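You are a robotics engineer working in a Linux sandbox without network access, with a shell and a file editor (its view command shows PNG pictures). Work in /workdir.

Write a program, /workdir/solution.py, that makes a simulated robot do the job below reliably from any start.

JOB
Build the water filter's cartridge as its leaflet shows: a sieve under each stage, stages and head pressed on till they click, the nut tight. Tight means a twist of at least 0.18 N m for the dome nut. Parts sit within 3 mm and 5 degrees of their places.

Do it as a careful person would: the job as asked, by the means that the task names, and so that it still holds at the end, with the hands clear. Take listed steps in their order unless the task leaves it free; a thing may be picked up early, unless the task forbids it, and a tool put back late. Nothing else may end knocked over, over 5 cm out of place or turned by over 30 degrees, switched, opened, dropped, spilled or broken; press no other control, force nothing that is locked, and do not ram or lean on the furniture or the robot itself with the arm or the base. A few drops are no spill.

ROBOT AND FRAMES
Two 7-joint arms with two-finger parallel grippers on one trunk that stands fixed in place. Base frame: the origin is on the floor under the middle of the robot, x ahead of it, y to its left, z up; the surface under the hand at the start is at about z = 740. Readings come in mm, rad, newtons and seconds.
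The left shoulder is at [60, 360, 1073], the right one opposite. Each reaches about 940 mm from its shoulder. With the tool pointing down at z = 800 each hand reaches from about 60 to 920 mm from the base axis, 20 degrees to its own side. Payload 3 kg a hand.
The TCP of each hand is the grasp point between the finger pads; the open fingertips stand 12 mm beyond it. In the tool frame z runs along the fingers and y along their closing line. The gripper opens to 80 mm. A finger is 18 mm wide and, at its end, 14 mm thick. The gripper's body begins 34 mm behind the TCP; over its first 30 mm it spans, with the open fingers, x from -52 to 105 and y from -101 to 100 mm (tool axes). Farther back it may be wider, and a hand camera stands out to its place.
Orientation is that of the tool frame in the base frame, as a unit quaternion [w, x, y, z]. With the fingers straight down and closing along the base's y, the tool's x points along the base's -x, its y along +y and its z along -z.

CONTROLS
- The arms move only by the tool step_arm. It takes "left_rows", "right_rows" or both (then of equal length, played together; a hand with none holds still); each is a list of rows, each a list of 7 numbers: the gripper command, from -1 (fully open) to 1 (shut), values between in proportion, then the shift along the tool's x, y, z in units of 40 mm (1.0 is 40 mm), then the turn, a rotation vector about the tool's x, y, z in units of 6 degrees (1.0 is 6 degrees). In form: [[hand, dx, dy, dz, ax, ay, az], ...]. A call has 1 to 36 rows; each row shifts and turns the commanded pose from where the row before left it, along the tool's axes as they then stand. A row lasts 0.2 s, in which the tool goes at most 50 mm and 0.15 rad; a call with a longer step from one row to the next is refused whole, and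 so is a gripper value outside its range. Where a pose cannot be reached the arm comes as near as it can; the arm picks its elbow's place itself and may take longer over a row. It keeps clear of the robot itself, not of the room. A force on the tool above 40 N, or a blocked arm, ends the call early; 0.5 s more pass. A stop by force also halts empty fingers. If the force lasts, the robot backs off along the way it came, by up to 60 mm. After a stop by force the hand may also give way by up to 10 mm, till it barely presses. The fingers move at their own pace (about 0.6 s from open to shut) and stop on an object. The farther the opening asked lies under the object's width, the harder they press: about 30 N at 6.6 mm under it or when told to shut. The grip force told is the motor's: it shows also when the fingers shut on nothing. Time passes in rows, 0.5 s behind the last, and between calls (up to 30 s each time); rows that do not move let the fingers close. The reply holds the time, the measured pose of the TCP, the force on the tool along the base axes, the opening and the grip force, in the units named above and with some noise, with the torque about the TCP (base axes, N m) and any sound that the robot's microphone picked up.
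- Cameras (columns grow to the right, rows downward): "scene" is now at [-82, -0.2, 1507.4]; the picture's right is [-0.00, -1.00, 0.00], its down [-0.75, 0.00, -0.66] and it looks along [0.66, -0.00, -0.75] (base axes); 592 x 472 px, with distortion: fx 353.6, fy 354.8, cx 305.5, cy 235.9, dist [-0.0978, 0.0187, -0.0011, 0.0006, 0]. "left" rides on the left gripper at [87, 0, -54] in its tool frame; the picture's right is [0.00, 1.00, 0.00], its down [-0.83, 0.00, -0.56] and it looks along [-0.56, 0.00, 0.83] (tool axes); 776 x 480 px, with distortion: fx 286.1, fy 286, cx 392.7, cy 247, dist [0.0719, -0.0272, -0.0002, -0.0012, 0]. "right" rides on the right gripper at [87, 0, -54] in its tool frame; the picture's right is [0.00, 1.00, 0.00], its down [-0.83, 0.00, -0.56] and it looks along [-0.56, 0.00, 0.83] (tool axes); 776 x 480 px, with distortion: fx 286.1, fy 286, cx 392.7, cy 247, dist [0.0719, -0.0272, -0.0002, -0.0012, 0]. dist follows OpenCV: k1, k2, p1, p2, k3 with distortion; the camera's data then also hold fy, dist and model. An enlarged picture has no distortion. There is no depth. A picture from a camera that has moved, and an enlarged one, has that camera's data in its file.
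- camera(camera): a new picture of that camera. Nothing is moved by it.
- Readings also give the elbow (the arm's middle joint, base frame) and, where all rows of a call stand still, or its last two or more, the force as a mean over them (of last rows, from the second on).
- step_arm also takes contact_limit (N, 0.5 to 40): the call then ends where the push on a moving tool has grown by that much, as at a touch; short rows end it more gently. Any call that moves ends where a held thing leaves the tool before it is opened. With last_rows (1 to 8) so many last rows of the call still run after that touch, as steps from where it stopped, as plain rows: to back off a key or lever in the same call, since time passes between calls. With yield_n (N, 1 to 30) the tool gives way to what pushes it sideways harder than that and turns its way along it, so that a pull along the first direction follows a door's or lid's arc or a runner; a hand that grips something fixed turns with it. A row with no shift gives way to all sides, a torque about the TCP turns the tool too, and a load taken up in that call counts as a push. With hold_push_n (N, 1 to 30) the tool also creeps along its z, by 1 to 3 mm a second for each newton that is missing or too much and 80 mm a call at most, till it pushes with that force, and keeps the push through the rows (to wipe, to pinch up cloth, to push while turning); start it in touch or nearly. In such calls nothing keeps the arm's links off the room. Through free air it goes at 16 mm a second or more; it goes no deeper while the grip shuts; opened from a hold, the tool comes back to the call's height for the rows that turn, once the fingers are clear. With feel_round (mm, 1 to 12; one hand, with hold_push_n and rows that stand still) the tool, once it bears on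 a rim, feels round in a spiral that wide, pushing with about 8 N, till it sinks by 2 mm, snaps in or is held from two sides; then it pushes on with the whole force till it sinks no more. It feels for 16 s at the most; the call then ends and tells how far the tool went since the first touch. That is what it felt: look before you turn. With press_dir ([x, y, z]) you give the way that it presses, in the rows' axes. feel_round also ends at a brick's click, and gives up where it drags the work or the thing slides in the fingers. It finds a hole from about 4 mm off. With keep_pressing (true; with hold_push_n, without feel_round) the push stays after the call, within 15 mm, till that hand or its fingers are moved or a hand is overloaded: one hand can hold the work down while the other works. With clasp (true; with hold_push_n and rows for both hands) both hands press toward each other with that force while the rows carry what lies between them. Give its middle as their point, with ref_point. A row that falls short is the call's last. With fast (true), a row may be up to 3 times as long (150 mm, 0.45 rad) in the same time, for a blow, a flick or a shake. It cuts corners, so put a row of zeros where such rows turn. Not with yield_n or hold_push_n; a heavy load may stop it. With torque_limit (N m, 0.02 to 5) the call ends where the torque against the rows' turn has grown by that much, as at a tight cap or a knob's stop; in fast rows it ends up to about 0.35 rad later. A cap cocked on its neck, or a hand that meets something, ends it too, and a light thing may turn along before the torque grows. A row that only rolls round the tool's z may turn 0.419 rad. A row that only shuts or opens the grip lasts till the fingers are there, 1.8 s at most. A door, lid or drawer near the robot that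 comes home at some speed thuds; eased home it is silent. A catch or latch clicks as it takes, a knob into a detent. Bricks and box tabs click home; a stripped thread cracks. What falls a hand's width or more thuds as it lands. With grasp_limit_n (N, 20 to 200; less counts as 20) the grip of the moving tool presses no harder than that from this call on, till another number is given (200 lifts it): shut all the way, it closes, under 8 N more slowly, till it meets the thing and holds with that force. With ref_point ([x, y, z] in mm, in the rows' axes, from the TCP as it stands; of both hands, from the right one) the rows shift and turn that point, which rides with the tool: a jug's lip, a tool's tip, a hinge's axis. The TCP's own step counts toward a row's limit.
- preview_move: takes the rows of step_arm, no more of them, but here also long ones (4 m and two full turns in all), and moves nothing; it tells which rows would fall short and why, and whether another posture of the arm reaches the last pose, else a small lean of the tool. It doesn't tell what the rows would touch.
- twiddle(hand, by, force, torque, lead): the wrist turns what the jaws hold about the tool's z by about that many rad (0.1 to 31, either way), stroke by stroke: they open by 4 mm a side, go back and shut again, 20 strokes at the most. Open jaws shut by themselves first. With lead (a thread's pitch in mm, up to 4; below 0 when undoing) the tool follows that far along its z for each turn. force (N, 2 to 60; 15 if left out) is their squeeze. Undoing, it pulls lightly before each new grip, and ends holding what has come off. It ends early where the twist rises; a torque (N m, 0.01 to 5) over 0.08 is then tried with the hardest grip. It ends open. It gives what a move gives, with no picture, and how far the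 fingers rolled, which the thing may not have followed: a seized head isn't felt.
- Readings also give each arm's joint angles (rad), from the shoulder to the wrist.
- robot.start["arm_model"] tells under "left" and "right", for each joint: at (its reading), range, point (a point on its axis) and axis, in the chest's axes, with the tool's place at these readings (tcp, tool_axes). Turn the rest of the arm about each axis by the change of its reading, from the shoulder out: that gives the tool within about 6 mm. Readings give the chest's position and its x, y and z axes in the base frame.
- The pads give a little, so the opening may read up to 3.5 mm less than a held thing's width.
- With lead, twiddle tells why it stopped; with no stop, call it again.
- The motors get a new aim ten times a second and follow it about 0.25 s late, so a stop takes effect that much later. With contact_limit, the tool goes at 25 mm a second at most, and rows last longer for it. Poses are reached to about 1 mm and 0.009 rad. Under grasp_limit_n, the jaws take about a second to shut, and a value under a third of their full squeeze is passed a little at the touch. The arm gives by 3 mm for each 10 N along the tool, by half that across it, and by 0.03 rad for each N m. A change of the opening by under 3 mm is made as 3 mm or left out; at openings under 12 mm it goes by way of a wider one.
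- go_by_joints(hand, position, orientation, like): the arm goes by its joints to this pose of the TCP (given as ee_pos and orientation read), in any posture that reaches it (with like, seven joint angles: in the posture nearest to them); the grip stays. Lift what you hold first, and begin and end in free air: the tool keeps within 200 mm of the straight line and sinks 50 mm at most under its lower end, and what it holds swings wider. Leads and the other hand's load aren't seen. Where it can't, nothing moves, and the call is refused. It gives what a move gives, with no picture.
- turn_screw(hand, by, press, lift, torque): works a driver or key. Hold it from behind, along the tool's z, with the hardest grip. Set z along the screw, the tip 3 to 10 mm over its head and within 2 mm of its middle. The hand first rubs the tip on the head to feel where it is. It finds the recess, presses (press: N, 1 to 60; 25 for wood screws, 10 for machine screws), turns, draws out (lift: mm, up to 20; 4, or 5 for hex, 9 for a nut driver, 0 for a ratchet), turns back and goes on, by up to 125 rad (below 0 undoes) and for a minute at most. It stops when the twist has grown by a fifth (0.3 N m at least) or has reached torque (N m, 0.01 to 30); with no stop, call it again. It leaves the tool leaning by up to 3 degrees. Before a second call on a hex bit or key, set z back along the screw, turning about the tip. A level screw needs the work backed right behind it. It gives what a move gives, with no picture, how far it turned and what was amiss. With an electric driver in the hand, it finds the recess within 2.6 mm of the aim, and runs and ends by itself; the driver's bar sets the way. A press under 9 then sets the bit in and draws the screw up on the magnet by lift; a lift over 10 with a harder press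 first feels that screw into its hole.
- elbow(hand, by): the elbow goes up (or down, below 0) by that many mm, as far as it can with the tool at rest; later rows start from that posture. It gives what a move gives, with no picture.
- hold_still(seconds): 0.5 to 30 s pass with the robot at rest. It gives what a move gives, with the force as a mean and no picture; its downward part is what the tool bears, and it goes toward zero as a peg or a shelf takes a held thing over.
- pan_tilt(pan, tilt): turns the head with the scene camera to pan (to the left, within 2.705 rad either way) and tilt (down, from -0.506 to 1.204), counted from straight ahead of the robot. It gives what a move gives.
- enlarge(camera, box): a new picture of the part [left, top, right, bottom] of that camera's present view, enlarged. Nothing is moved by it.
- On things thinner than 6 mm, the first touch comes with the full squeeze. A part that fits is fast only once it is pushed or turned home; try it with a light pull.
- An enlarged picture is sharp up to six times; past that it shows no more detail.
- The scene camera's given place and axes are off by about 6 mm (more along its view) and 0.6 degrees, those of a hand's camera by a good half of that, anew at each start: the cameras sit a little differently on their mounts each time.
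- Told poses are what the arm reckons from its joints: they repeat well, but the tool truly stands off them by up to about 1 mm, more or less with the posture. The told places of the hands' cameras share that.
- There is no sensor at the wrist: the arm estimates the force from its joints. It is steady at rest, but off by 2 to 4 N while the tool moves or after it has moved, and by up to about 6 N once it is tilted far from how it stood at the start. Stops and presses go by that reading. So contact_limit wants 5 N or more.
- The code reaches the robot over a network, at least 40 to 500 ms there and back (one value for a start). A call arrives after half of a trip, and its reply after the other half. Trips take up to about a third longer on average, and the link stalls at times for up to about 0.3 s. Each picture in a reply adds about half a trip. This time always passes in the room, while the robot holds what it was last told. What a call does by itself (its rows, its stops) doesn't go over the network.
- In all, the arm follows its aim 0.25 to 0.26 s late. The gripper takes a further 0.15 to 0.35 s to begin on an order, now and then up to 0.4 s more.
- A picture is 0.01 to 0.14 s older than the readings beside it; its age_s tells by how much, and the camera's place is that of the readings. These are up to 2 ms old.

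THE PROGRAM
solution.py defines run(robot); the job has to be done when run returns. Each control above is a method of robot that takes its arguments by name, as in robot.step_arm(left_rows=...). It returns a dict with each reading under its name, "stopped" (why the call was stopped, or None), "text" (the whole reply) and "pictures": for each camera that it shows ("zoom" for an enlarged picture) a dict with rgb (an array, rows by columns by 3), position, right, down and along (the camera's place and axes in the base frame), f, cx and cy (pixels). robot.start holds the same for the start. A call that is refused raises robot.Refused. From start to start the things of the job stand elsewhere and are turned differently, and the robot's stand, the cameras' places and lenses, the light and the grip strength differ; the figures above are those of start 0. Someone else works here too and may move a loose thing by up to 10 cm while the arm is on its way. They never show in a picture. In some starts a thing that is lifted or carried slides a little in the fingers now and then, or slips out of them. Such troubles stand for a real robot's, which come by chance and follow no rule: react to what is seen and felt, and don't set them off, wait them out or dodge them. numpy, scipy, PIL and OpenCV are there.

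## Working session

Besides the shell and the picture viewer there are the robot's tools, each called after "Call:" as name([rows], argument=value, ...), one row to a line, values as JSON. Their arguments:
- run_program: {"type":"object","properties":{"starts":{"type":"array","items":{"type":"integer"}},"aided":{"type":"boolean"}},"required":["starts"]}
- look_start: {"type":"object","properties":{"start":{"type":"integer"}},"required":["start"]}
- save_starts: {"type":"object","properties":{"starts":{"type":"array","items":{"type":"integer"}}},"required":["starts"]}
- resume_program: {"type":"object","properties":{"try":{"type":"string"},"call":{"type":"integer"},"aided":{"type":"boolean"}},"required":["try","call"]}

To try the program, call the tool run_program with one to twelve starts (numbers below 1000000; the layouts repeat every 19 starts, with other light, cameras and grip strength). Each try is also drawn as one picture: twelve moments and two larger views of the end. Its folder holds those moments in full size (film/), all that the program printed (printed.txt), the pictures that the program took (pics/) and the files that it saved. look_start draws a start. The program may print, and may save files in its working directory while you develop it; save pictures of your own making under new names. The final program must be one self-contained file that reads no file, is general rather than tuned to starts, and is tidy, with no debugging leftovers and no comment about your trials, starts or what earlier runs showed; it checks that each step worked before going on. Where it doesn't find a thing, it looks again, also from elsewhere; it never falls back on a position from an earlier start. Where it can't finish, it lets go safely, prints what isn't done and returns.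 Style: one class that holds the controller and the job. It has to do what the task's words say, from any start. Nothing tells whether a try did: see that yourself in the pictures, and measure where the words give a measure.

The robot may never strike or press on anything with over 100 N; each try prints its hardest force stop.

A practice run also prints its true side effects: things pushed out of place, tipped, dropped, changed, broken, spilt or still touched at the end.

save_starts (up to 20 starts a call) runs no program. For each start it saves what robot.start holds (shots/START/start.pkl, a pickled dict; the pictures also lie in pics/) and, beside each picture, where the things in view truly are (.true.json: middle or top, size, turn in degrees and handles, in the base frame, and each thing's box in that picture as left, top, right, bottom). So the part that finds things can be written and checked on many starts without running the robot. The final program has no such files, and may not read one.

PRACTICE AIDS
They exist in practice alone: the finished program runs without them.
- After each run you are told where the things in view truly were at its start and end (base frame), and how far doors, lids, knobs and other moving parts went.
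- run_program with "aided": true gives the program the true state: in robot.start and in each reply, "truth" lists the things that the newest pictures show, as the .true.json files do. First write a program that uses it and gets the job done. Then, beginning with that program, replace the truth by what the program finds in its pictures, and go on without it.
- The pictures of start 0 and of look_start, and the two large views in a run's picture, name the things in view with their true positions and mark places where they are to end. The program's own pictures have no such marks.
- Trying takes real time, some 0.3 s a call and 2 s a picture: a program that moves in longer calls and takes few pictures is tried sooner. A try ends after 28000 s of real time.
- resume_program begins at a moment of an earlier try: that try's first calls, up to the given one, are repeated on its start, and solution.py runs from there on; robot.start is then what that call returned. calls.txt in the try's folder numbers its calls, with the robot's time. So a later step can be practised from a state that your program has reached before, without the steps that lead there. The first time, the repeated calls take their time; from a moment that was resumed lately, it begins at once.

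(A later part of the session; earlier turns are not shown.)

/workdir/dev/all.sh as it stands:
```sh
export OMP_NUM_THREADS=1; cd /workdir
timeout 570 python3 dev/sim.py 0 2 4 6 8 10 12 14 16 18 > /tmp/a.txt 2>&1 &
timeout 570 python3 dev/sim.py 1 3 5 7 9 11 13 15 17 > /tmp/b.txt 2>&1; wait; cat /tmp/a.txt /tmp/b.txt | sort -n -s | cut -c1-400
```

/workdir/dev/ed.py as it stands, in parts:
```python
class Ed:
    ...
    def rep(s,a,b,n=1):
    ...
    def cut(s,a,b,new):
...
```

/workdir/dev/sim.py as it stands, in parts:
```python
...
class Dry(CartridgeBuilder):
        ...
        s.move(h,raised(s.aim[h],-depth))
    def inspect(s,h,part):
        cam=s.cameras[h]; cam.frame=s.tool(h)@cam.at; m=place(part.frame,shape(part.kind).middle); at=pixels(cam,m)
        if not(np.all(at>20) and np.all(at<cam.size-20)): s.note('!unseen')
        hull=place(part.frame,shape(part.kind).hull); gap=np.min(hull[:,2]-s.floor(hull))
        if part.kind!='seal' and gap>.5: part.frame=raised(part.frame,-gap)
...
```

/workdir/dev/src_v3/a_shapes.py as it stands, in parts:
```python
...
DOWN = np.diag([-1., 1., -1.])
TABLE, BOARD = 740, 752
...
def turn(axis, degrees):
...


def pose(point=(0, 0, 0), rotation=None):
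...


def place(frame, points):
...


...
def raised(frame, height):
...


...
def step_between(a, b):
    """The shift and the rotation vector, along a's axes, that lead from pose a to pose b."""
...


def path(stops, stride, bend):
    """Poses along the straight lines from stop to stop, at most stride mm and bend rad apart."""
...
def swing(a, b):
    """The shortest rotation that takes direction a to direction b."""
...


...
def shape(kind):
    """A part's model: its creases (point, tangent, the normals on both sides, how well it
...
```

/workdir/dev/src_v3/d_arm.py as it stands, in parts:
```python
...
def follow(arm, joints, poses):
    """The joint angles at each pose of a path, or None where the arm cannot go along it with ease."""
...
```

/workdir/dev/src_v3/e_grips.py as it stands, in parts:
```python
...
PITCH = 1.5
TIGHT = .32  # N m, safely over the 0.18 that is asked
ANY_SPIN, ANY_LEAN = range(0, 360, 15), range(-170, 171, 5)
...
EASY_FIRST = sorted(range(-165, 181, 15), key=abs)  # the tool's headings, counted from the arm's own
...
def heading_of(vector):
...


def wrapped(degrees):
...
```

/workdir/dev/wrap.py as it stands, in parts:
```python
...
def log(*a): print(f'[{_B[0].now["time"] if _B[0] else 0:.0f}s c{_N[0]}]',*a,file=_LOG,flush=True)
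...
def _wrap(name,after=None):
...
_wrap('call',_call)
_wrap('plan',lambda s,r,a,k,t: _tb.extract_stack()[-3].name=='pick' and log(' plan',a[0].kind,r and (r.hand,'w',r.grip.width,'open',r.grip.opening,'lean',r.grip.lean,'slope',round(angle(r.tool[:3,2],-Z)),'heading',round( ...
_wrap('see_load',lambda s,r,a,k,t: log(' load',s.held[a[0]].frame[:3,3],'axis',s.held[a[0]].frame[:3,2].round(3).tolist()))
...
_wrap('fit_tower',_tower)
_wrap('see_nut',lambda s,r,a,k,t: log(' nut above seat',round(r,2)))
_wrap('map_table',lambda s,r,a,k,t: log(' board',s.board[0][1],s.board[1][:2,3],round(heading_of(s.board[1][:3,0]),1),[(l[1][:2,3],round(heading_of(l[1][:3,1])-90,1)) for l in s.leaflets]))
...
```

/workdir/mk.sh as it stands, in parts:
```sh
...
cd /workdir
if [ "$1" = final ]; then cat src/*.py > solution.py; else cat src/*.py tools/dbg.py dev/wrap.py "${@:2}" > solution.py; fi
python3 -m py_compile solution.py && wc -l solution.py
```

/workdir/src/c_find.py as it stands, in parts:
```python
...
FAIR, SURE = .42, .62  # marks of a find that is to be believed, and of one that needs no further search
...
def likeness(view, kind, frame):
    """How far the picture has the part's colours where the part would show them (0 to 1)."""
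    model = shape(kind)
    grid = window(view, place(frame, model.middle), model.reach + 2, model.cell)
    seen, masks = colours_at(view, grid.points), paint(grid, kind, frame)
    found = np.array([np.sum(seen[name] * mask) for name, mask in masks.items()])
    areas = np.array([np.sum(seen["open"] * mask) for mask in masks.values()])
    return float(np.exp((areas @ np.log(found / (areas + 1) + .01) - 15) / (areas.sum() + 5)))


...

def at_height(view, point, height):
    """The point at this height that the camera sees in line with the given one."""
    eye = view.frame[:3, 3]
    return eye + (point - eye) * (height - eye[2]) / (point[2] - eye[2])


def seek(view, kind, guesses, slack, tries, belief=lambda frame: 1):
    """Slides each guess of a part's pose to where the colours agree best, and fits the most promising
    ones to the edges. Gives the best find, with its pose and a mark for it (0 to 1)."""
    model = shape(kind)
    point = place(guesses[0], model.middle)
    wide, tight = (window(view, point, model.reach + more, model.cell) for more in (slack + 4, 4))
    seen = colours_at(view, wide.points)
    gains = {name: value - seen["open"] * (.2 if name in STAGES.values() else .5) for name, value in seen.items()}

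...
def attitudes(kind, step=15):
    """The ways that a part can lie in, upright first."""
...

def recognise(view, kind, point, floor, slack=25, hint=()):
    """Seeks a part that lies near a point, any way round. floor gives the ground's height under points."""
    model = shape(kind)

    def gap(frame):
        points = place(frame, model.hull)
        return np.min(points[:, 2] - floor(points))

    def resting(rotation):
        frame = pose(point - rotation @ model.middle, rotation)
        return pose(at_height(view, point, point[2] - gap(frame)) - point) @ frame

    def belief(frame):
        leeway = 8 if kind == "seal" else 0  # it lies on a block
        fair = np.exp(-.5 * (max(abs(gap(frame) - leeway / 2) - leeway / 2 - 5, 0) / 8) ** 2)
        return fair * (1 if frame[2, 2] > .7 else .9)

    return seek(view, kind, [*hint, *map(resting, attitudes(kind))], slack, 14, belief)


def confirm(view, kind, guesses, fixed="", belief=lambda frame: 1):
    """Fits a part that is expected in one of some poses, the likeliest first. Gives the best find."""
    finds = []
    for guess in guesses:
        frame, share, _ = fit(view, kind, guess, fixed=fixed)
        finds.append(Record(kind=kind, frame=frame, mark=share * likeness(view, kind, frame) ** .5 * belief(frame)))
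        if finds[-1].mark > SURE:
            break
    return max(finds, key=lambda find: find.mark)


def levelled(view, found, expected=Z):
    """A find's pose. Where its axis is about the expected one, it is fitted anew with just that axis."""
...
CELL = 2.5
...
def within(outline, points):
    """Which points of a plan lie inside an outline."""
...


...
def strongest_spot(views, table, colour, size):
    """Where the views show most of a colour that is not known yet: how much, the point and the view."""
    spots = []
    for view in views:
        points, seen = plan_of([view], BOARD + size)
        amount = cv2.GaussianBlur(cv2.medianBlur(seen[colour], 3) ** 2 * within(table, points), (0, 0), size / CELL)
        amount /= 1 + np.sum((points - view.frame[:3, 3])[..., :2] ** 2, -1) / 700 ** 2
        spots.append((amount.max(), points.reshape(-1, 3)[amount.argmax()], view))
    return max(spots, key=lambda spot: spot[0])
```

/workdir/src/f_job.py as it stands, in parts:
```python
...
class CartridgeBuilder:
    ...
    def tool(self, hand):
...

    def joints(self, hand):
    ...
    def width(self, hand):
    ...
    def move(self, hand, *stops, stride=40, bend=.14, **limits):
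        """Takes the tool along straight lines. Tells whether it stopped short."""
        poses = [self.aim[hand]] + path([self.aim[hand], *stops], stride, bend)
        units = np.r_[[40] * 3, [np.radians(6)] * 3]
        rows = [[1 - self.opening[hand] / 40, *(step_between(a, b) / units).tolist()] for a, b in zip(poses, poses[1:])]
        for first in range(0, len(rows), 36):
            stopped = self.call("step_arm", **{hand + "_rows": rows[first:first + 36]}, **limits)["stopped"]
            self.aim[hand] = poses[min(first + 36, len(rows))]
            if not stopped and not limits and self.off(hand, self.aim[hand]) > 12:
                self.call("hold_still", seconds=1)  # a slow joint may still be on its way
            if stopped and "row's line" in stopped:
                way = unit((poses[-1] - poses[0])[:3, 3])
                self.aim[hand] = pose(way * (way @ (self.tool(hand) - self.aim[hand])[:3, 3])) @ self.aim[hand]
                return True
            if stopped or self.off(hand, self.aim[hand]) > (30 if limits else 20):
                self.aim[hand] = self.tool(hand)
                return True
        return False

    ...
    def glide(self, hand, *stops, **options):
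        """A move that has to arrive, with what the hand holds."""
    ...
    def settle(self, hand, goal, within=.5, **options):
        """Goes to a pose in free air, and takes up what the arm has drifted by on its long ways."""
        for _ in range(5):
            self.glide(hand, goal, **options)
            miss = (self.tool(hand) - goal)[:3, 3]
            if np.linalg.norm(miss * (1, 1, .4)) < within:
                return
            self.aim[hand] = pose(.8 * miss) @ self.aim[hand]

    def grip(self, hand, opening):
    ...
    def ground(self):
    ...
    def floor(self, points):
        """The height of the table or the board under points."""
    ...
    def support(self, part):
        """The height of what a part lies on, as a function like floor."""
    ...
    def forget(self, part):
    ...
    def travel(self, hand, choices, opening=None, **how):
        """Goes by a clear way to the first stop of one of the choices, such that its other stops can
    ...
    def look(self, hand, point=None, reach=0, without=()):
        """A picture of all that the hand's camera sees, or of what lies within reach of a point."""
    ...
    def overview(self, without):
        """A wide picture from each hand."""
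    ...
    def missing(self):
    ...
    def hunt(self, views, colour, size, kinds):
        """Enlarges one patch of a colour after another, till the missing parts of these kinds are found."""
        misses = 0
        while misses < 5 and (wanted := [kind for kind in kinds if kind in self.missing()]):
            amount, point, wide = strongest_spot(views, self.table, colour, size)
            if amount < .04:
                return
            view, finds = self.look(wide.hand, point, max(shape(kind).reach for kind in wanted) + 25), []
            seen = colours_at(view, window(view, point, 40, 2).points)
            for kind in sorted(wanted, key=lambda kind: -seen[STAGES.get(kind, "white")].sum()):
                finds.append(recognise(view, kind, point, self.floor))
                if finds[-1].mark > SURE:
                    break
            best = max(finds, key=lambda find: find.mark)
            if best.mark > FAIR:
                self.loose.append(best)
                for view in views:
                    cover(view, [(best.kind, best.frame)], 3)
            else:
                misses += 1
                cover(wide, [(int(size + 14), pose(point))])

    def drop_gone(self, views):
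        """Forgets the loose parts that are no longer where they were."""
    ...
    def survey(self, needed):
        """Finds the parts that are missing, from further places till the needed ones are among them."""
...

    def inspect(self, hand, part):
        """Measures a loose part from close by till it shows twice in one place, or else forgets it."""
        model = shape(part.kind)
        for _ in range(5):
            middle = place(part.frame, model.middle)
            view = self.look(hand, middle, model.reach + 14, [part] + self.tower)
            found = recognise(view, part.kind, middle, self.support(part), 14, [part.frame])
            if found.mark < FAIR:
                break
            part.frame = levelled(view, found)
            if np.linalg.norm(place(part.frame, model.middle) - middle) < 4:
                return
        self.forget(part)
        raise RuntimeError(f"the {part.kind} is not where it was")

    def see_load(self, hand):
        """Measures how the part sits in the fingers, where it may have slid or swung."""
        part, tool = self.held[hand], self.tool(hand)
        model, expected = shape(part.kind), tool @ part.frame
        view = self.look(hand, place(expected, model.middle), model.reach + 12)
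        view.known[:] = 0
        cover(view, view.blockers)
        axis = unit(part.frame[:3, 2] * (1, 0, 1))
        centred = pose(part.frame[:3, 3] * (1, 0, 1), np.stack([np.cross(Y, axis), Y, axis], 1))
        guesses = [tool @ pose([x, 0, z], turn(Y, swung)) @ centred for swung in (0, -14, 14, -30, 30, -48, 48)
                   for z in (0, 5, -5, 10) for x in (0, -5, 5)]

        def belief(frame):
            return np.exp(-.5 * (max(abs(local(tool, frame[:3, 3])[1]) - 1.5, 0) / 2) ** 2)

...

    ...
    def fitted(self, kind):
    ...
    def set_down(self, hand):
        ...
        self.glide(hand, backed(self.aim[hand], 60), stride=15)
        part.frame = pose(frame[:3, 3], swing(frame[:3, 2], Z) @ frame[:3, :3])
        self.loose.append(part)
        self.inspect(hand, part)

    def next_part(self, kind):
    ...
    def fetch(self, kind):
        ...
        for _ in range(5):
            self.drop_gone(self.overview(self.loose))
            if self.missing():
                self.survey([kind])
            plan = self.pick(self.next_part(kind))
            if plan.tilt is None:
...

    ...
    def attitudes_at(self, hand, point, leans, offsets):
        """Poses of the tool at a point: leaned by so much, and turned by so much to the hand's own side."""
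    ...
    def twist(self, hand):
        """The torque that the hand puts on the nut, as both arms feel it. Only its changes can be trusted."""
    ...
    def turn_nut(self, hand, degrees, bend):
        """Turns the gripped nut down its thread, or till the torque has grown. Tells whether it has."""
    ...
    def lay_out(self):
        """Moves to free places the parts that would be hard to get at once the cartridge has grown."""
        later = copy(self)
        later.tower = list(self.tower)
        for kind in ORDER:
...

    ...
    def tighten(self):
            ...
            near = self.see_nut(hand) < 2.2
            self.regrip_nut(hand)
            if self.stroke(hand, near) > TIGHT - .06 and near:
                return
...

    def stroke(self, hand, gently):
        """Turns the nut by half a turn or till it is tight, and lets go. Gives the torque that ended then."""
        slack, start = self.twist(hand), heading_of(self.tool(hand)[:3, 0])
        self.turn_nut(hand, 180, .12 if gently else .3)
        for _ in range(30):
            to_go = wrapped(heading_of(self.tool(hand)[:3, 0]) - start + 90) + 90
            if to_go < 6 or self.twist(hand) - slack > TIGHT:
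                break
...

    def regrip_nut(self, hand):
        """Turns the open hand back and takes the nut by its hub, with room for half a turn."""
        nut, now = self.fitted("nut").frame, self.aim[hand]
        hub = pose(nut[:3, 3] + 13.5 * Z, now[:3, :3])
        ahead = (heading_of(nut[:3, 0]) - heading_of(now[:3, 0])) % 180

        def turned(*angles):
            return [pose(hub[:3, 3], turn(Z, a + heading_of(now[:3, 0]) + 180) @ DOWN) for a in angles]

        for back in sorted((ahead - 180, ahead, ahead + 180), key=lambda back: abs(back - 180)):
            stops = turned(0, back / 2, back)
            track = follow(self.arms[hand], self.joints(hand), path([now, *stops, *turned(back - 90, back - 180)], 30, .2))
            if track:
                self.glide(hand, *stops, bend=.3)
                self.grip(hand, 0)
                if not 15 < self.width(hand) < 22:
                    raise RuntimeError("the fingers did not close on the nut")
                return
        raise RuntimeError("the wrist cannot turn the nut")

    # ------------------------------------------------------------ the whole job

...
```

View /tmp/a.png

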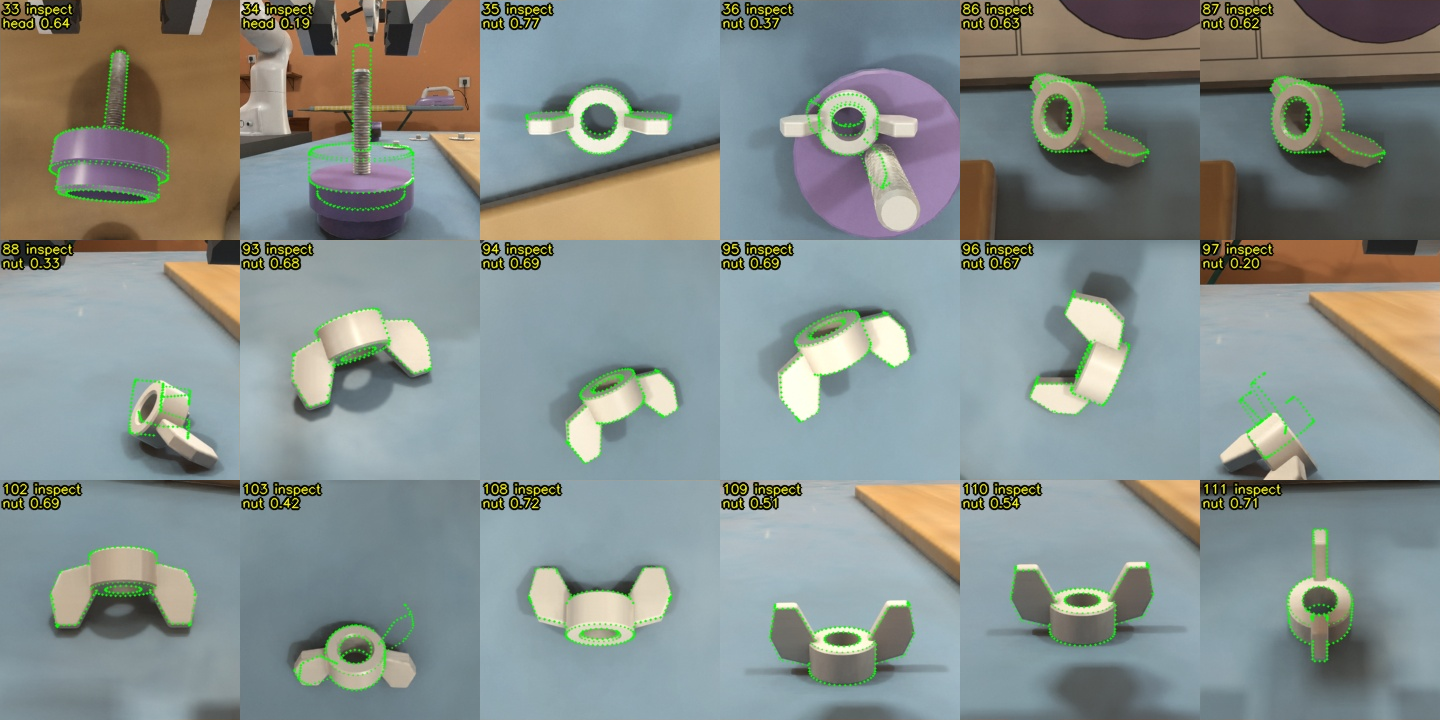

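```bash
cd /workdir && cat > /tmp/e.py <<'E'
exec(open('/workdir/dev/ed.py').read())
with Ed('src/c_find.py') as e:
    e.rep('''    found = np.array([np.sum(seen[name] * mask)''','''    seen["white"] = np.maximum(seen["white"], .6 * seen["black"])  # in the hand's shadow it is dark grey
    found = np.array([np.sum(seen[name] * mask)''')
    e.cut('def at_height(view','def seek(','''def at_height(view, points, height):
    """The points at this height that the camera sees in line with the given ones."""
    eye = view.frame[:3, 3]
    return eye + (points - eye) * (height - eye[2]) / (points[..., 2:] - eye[2])


def gap_under(kind, frame, floor):
    """How far a part is above the ground. floor gives the ground's height under points."""
    points = place(frame, shape(kind).hull)
    return np.min(points[:, 2] - floor(points))


def grounded(view, kind, frame, floor):
    """A part's pose, shifted along the line of sight till it touches the ground."""
    middle = place(frame, shape(kind).middle)
    return pose(at_height(view, middle, middle[2] - gap_under(kind, frame, floor)) - middle) @ frame


''')
    e.cut('def recognise(view','def confirm(','''def recognise(view, kind, point, floor, slack=25, hint=()):
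    """Seeks a part that lies near a point, any way round."""
    guesses = [grounded(view, kind, pose(point - rotation @ shape(kind).middle, rotation), floor)
               for rotation in attitudes(kind)]

    def belief(frame):
        leeway = 4 if kind == "seal" else 0  # it may lie on its stand
        fair = np.exp(-.5 * (max(abs(gap_under(kind, frame, floor) - leeway) - leeway - 5, 0) / 8) ** 2)
        return fair * (1 if frame[2, 2] > .7 else .9)

    return seek(view, kind, [*hint, *guesses], slack, 14, belief)


''')
    e.rep('''        amount = cv2.GaussianBlur(cv2.medianBlur(seen[colour], 3) ** 2 * within(table, points), (0, 0), size / CELL)
''','''        rim = at_height(view, np.insert(table, 2, TABLE, -1), BOARD + size)[..., :2]
        on_table = cv2.erode(within(rim, points), np.ones((5, 5)))
        amount = cv2.GaussianBlur(cv2.medianBlur(seen[colour], 3) ** 2 * on_table, (0, 0), size / CELL)
''')
with Ed('src/f_job.py') as e:
    e.rep('''        rows = [[1 - self.opening[hand] / 40, *(step_between(a, b) / units).tolist()] for a, b in zip(poses, poses[1:])]
''','''        fingers_at = 1 - min(self.opening[hand], 80) / 40
        rows = [[fingers_at, *(step_between(a, b) / units).tolist()] for a, b in zip(poses, poses[1:])]
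''')
    e.rep('''            if best.mark > FAIR:
                self.loose.append(best)
                for view in views:''','''            if best.mark > FAIR:
                if best.kind != "seal" and abs(gap_under(best.kind, best.frame, self.floor)) < 6:
                    best.frame = grounded(view, best.kind, best.frame, self.floor)
                self.loose.append(best)
                for view in views:''')
    e.cut('    def inspect(self','    def see_load','''    def take_stock(self, needed):
        self.drop_gone(self.overview(self.loose))
        if self.missing():
            self.survey(needed)

    def inspect(self, hand, part, slack=14):
        """Measures a loose part from close by till it shows twice in one place, or else forgets it."""
        model = shape(part.kind)
        for slack in (slack, 14, 14, 14, 14):
            middle = place(part.frame, model.middle)
            view = self.look(hand, middle, model.reach + slack, [part] + self.tower)
            found = recognise(view, part.kind, middle, self.support(part), slack, [part.frame])
            if found.mark < FAIR:
                break
            part.frame = levelled(view, found)
            if np.linalg.norm(place(part.frame, model.middle) - middle) < 4:
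                return
        self.forget(part)
        raise RuntimeError(f"the {part.kind} is not where it was")

''')
    e.rep('''        part.frame = pose(frame[:3, 3], swing(frame[:3, 2], Z) @ frame[:3, :3])
        self.loose.append(part)
        self.inspect(hand, part)
''','''        frame[:3, :3] = swing(frame[:3, 2], Z) @ frame[:3, :3]
        part.frame = raised(frame, -gap_under(part.kind, frame, self.floor))
        self.loose.append(part)
        over = place(part.frame, (shape(part.kind).height + 60) * Z)
        self.travel(hand, ([tool] for tool in self.attitudes_at(hand, over, (0, -20), EASY_FIRST)), 70)
        self.inspect(hand, part, 32)
''')
    e.rep('''            self.drop_gone(self.overview(self.loose))
            if self.missing():
                self.survey([kind])
            plan =''','''            self.take_stock([kind])
            plan =''')
    e.rep("        for _ in range(5):\n            self.take_stock","        for _ in range(6):\n            self.take_stock")
    e.rep('''        later = copy(self)
''','''        self.take_stock([])
        later = copy(self)
''')
    e.rep('''            self.regrip_nut(hand)
            if self.stroke(hand, near) > TIGHT - .06 and near:''','''            if self.stroke(hand, self.regrip_nut(hand), near) > TIGHT - .06 and near:''')
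    e.rep('''    def stroke(self, hand, gently):
        """Turns the nut by half a turn or till it is tight, and lets go. Gives the torque that ended then."""
        slack, start = self.twist(hand), heading_of(self.tool(hand)[:3, 0])
        self.turn_nut(hand, 180, .12 if gently else .3)
        for _ in range(30):
            to_go = wrapped(heading_of(self.tool(hand)[:3, 0]) - start + 90) + 90
''','''    def stroke(self, hand, degrees, gently):
        """Turns the nut so far or till it is tight, and lets go. Gives the torque that ended then."""
        slack, end = self.twist(hand), heading_of(self.tool(hand)[:3, 0]) - degrees
        self.turn_nut(hand, degrees, .12 if gently else .3)
        for _ in range(30):
            to_go = wrapped(heading_of(self.tool(hand)[:3, 0]) - end - 90) + 90
''')
    e.cut('    def regrip_nut(self','    # ------------------------------------------------------------ the whole job','''    def regrip_nut(self, hand):
        """Turns the open hand back and takes the nut by its hub. Gives how far the wrist can then turn it."""
        nut, now = self.fitted("nut").frame, self.aim[hand]
        ahead = (heading_of(nut[:3, 0]) - heading_of(now[:3, 0])) % 180

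        def turned(start, end):
            return [pose(nut[:3, 3] + 13.5 * Z, turn(Z, heading_of(now[:3, 0]) + 180 + a) @ DOWN)
                    for a in np.linspace(start, end, 4)]

        for degrees, back in product((180, 150, 120, 90), (ahead + 180, ahead, ahead - 180)):
            poses = path([now, *turned(0, back), *turned(back, back - degrees)], 30, .2)
            if follow(self.arms[hand], self.joints(hand), poses):
                self.glide(hand, *turned(0, back), bend=.3)
                self.settle(hand, self.aim[hand], 1.2)
                self.grip(hand, 0)
                if not 15 < self.width(hand) < 22:
                    raise RuntimeError("the fingers did not close on the nut")
                return degrees
        raise RuntimeError("the wrist cannot turn the nut")

''')
with Ed('src/e_grips.py') as e:
    e.rep("TIGHT = .32","TIGHT = .34")
with Ed('dev/sim.py') as e:
    e.rep("def inspect(s,h,part):","def inspect(s,h,part,slack=0):")
with Ed('dev/wrap.py') as e:
    e.rep("r.grip.width,'open',r.grip.opening","round(float(r.grip.width),1),'open',round(float(r.grip.opening))")
    e.rep("_wrap('see_nut',","_wrap('stroke',lambda s,r,a,k,t: log(' stroke',a[1],'drop',round(r,2)))\n_wrap('see_nut',")
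E
python3 /tmp/e.py; ./mk.sh dev; bash dev/all.sh
```

```text
1811 solution.py
0 32s rows 2090 gbj 7 head:r w10 o32 lean85 sl28 tilt20 3s | OK
1 18s rows 2019 gbj 6 nut:r w4 o26 lean0 sl0 tilt0 0s | OK
2 35s rows 2097 gbj 7 nut:r w38 o46 lean40 sl40 tilt120 2s | lies | nut:r w40 o48 lean50 sl50 tilt40 11s | OK
3 24s rows 2136 gbj 8 *sieve:l w11 o33 lean0 sl0 tilt0 0s | *head:r w10 o32 lean-85 sl28 tilt30 3s | OK
4 30s rows 2131 gbj 10 *head:r w10 o32 lean-75 sl39 tilt20 4s | nut:l w42 o50 lean-30 sl30 tilt40 6s | OK
5 15s rows 1923 gbj 8 OK
6 25s rows 2061 gbj 5 *sieve:l w11 o19 lean0 sl0 tilt0 0s | *dome:r w58 o80 lean0 sl0 tilt0 0s | OK
7 15s rows 1943 gbj 5 OK
8 23s rows 2052 gbj 5 *zeolite:l w58 o80 lean-5 sl5 tilt0 0s | OK
9 22s rows 2122 gbj 8 *sieve:l w11 o33 lean0 sl0 tilt0 0s | *nut:r w4 o26 lean10 sl10 tilt0 0s | OK
10 30s rows 2079 gbj 7 nut:r w42 o50 lean-75 sl49 tilt40 3s | OK
11 22s rows 2099 gbj 8 *dome:r w58 o80 lean-5 sl5 tilt0 0s | nut:r w4 o12 lean0 sl17 tilt0 sp- 1s | OK
12 17s rows 1967 gbj 5 OK
13 30s rows 2193 gbj 7 *zeolite:r w58 o80 lean-10 sl10 tilt0 0s | *head:r w10 o32 lean-70 sl45 tilt20 3s | sand:l w58 o80 lean-35 sl56 tiltNone 0s | OK
14 27s rows 2087 gbj 10 *head:r w10 o32 lean-65 sl36 tilt10 3s | *nut:r w4 o26 lean0 sl0 tilt0 0s | carbon:l w58 o80 lean-35 sl55 tiltNone 0s | OK
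15 16s rows 1979 gbj 5 OK
16 17s rows 1993 gbj 5 *nut:r w42 o50 lean15 sl15 tilt0 0s | OK
17 43s rows 2372 gbj 7 [Setback: there is no clear way for the left arm.] | *sieve:l w11 o33 lean0 sl16 tilt0 0s | *head:l w10 o32 lean-60 sl52 tilt10 3s | nut:r w41 o49 lean30 sl30 tilt90 1s | lies | nut:l w41 o49 lean-30 sl30 tilt40 12s | OK
18 31s rows 2220 gbj 8 *carbon:l w58 o80 lean75 sl22 tilt20 4s | *head:r w10 o18 lean-80 sl33 tilt30 3s | *nut:r w4 o26 lean0 sl0 tilt0 0s | OK
```

```bash
cd /workdir && ls && wc -l src/*.py solution.py && cat mk.sh
```

```text
__pycache__
dev
mk.sh
pics
runs
shots
solution.py
src
start0
tools
view
   264 src/a_shapes.py
   130 src/b_fit.py
   263 src/c_find.py
    80 src/d_arm.py
    94 src/e_grips.py
   893 src/f_job.py
  1811 solution.py
  3535 total
#!/bin/bash
# mk.sh dev | final
cd /workdir
if [ "$1" = final ]; then cat src/*.py > solution.py; else cat src/*.py tools/dbg.py dev/wrap.py "${@:2}" > solution.py; fi
python3 -m py_compile solution.py && wc -l solution.py
```

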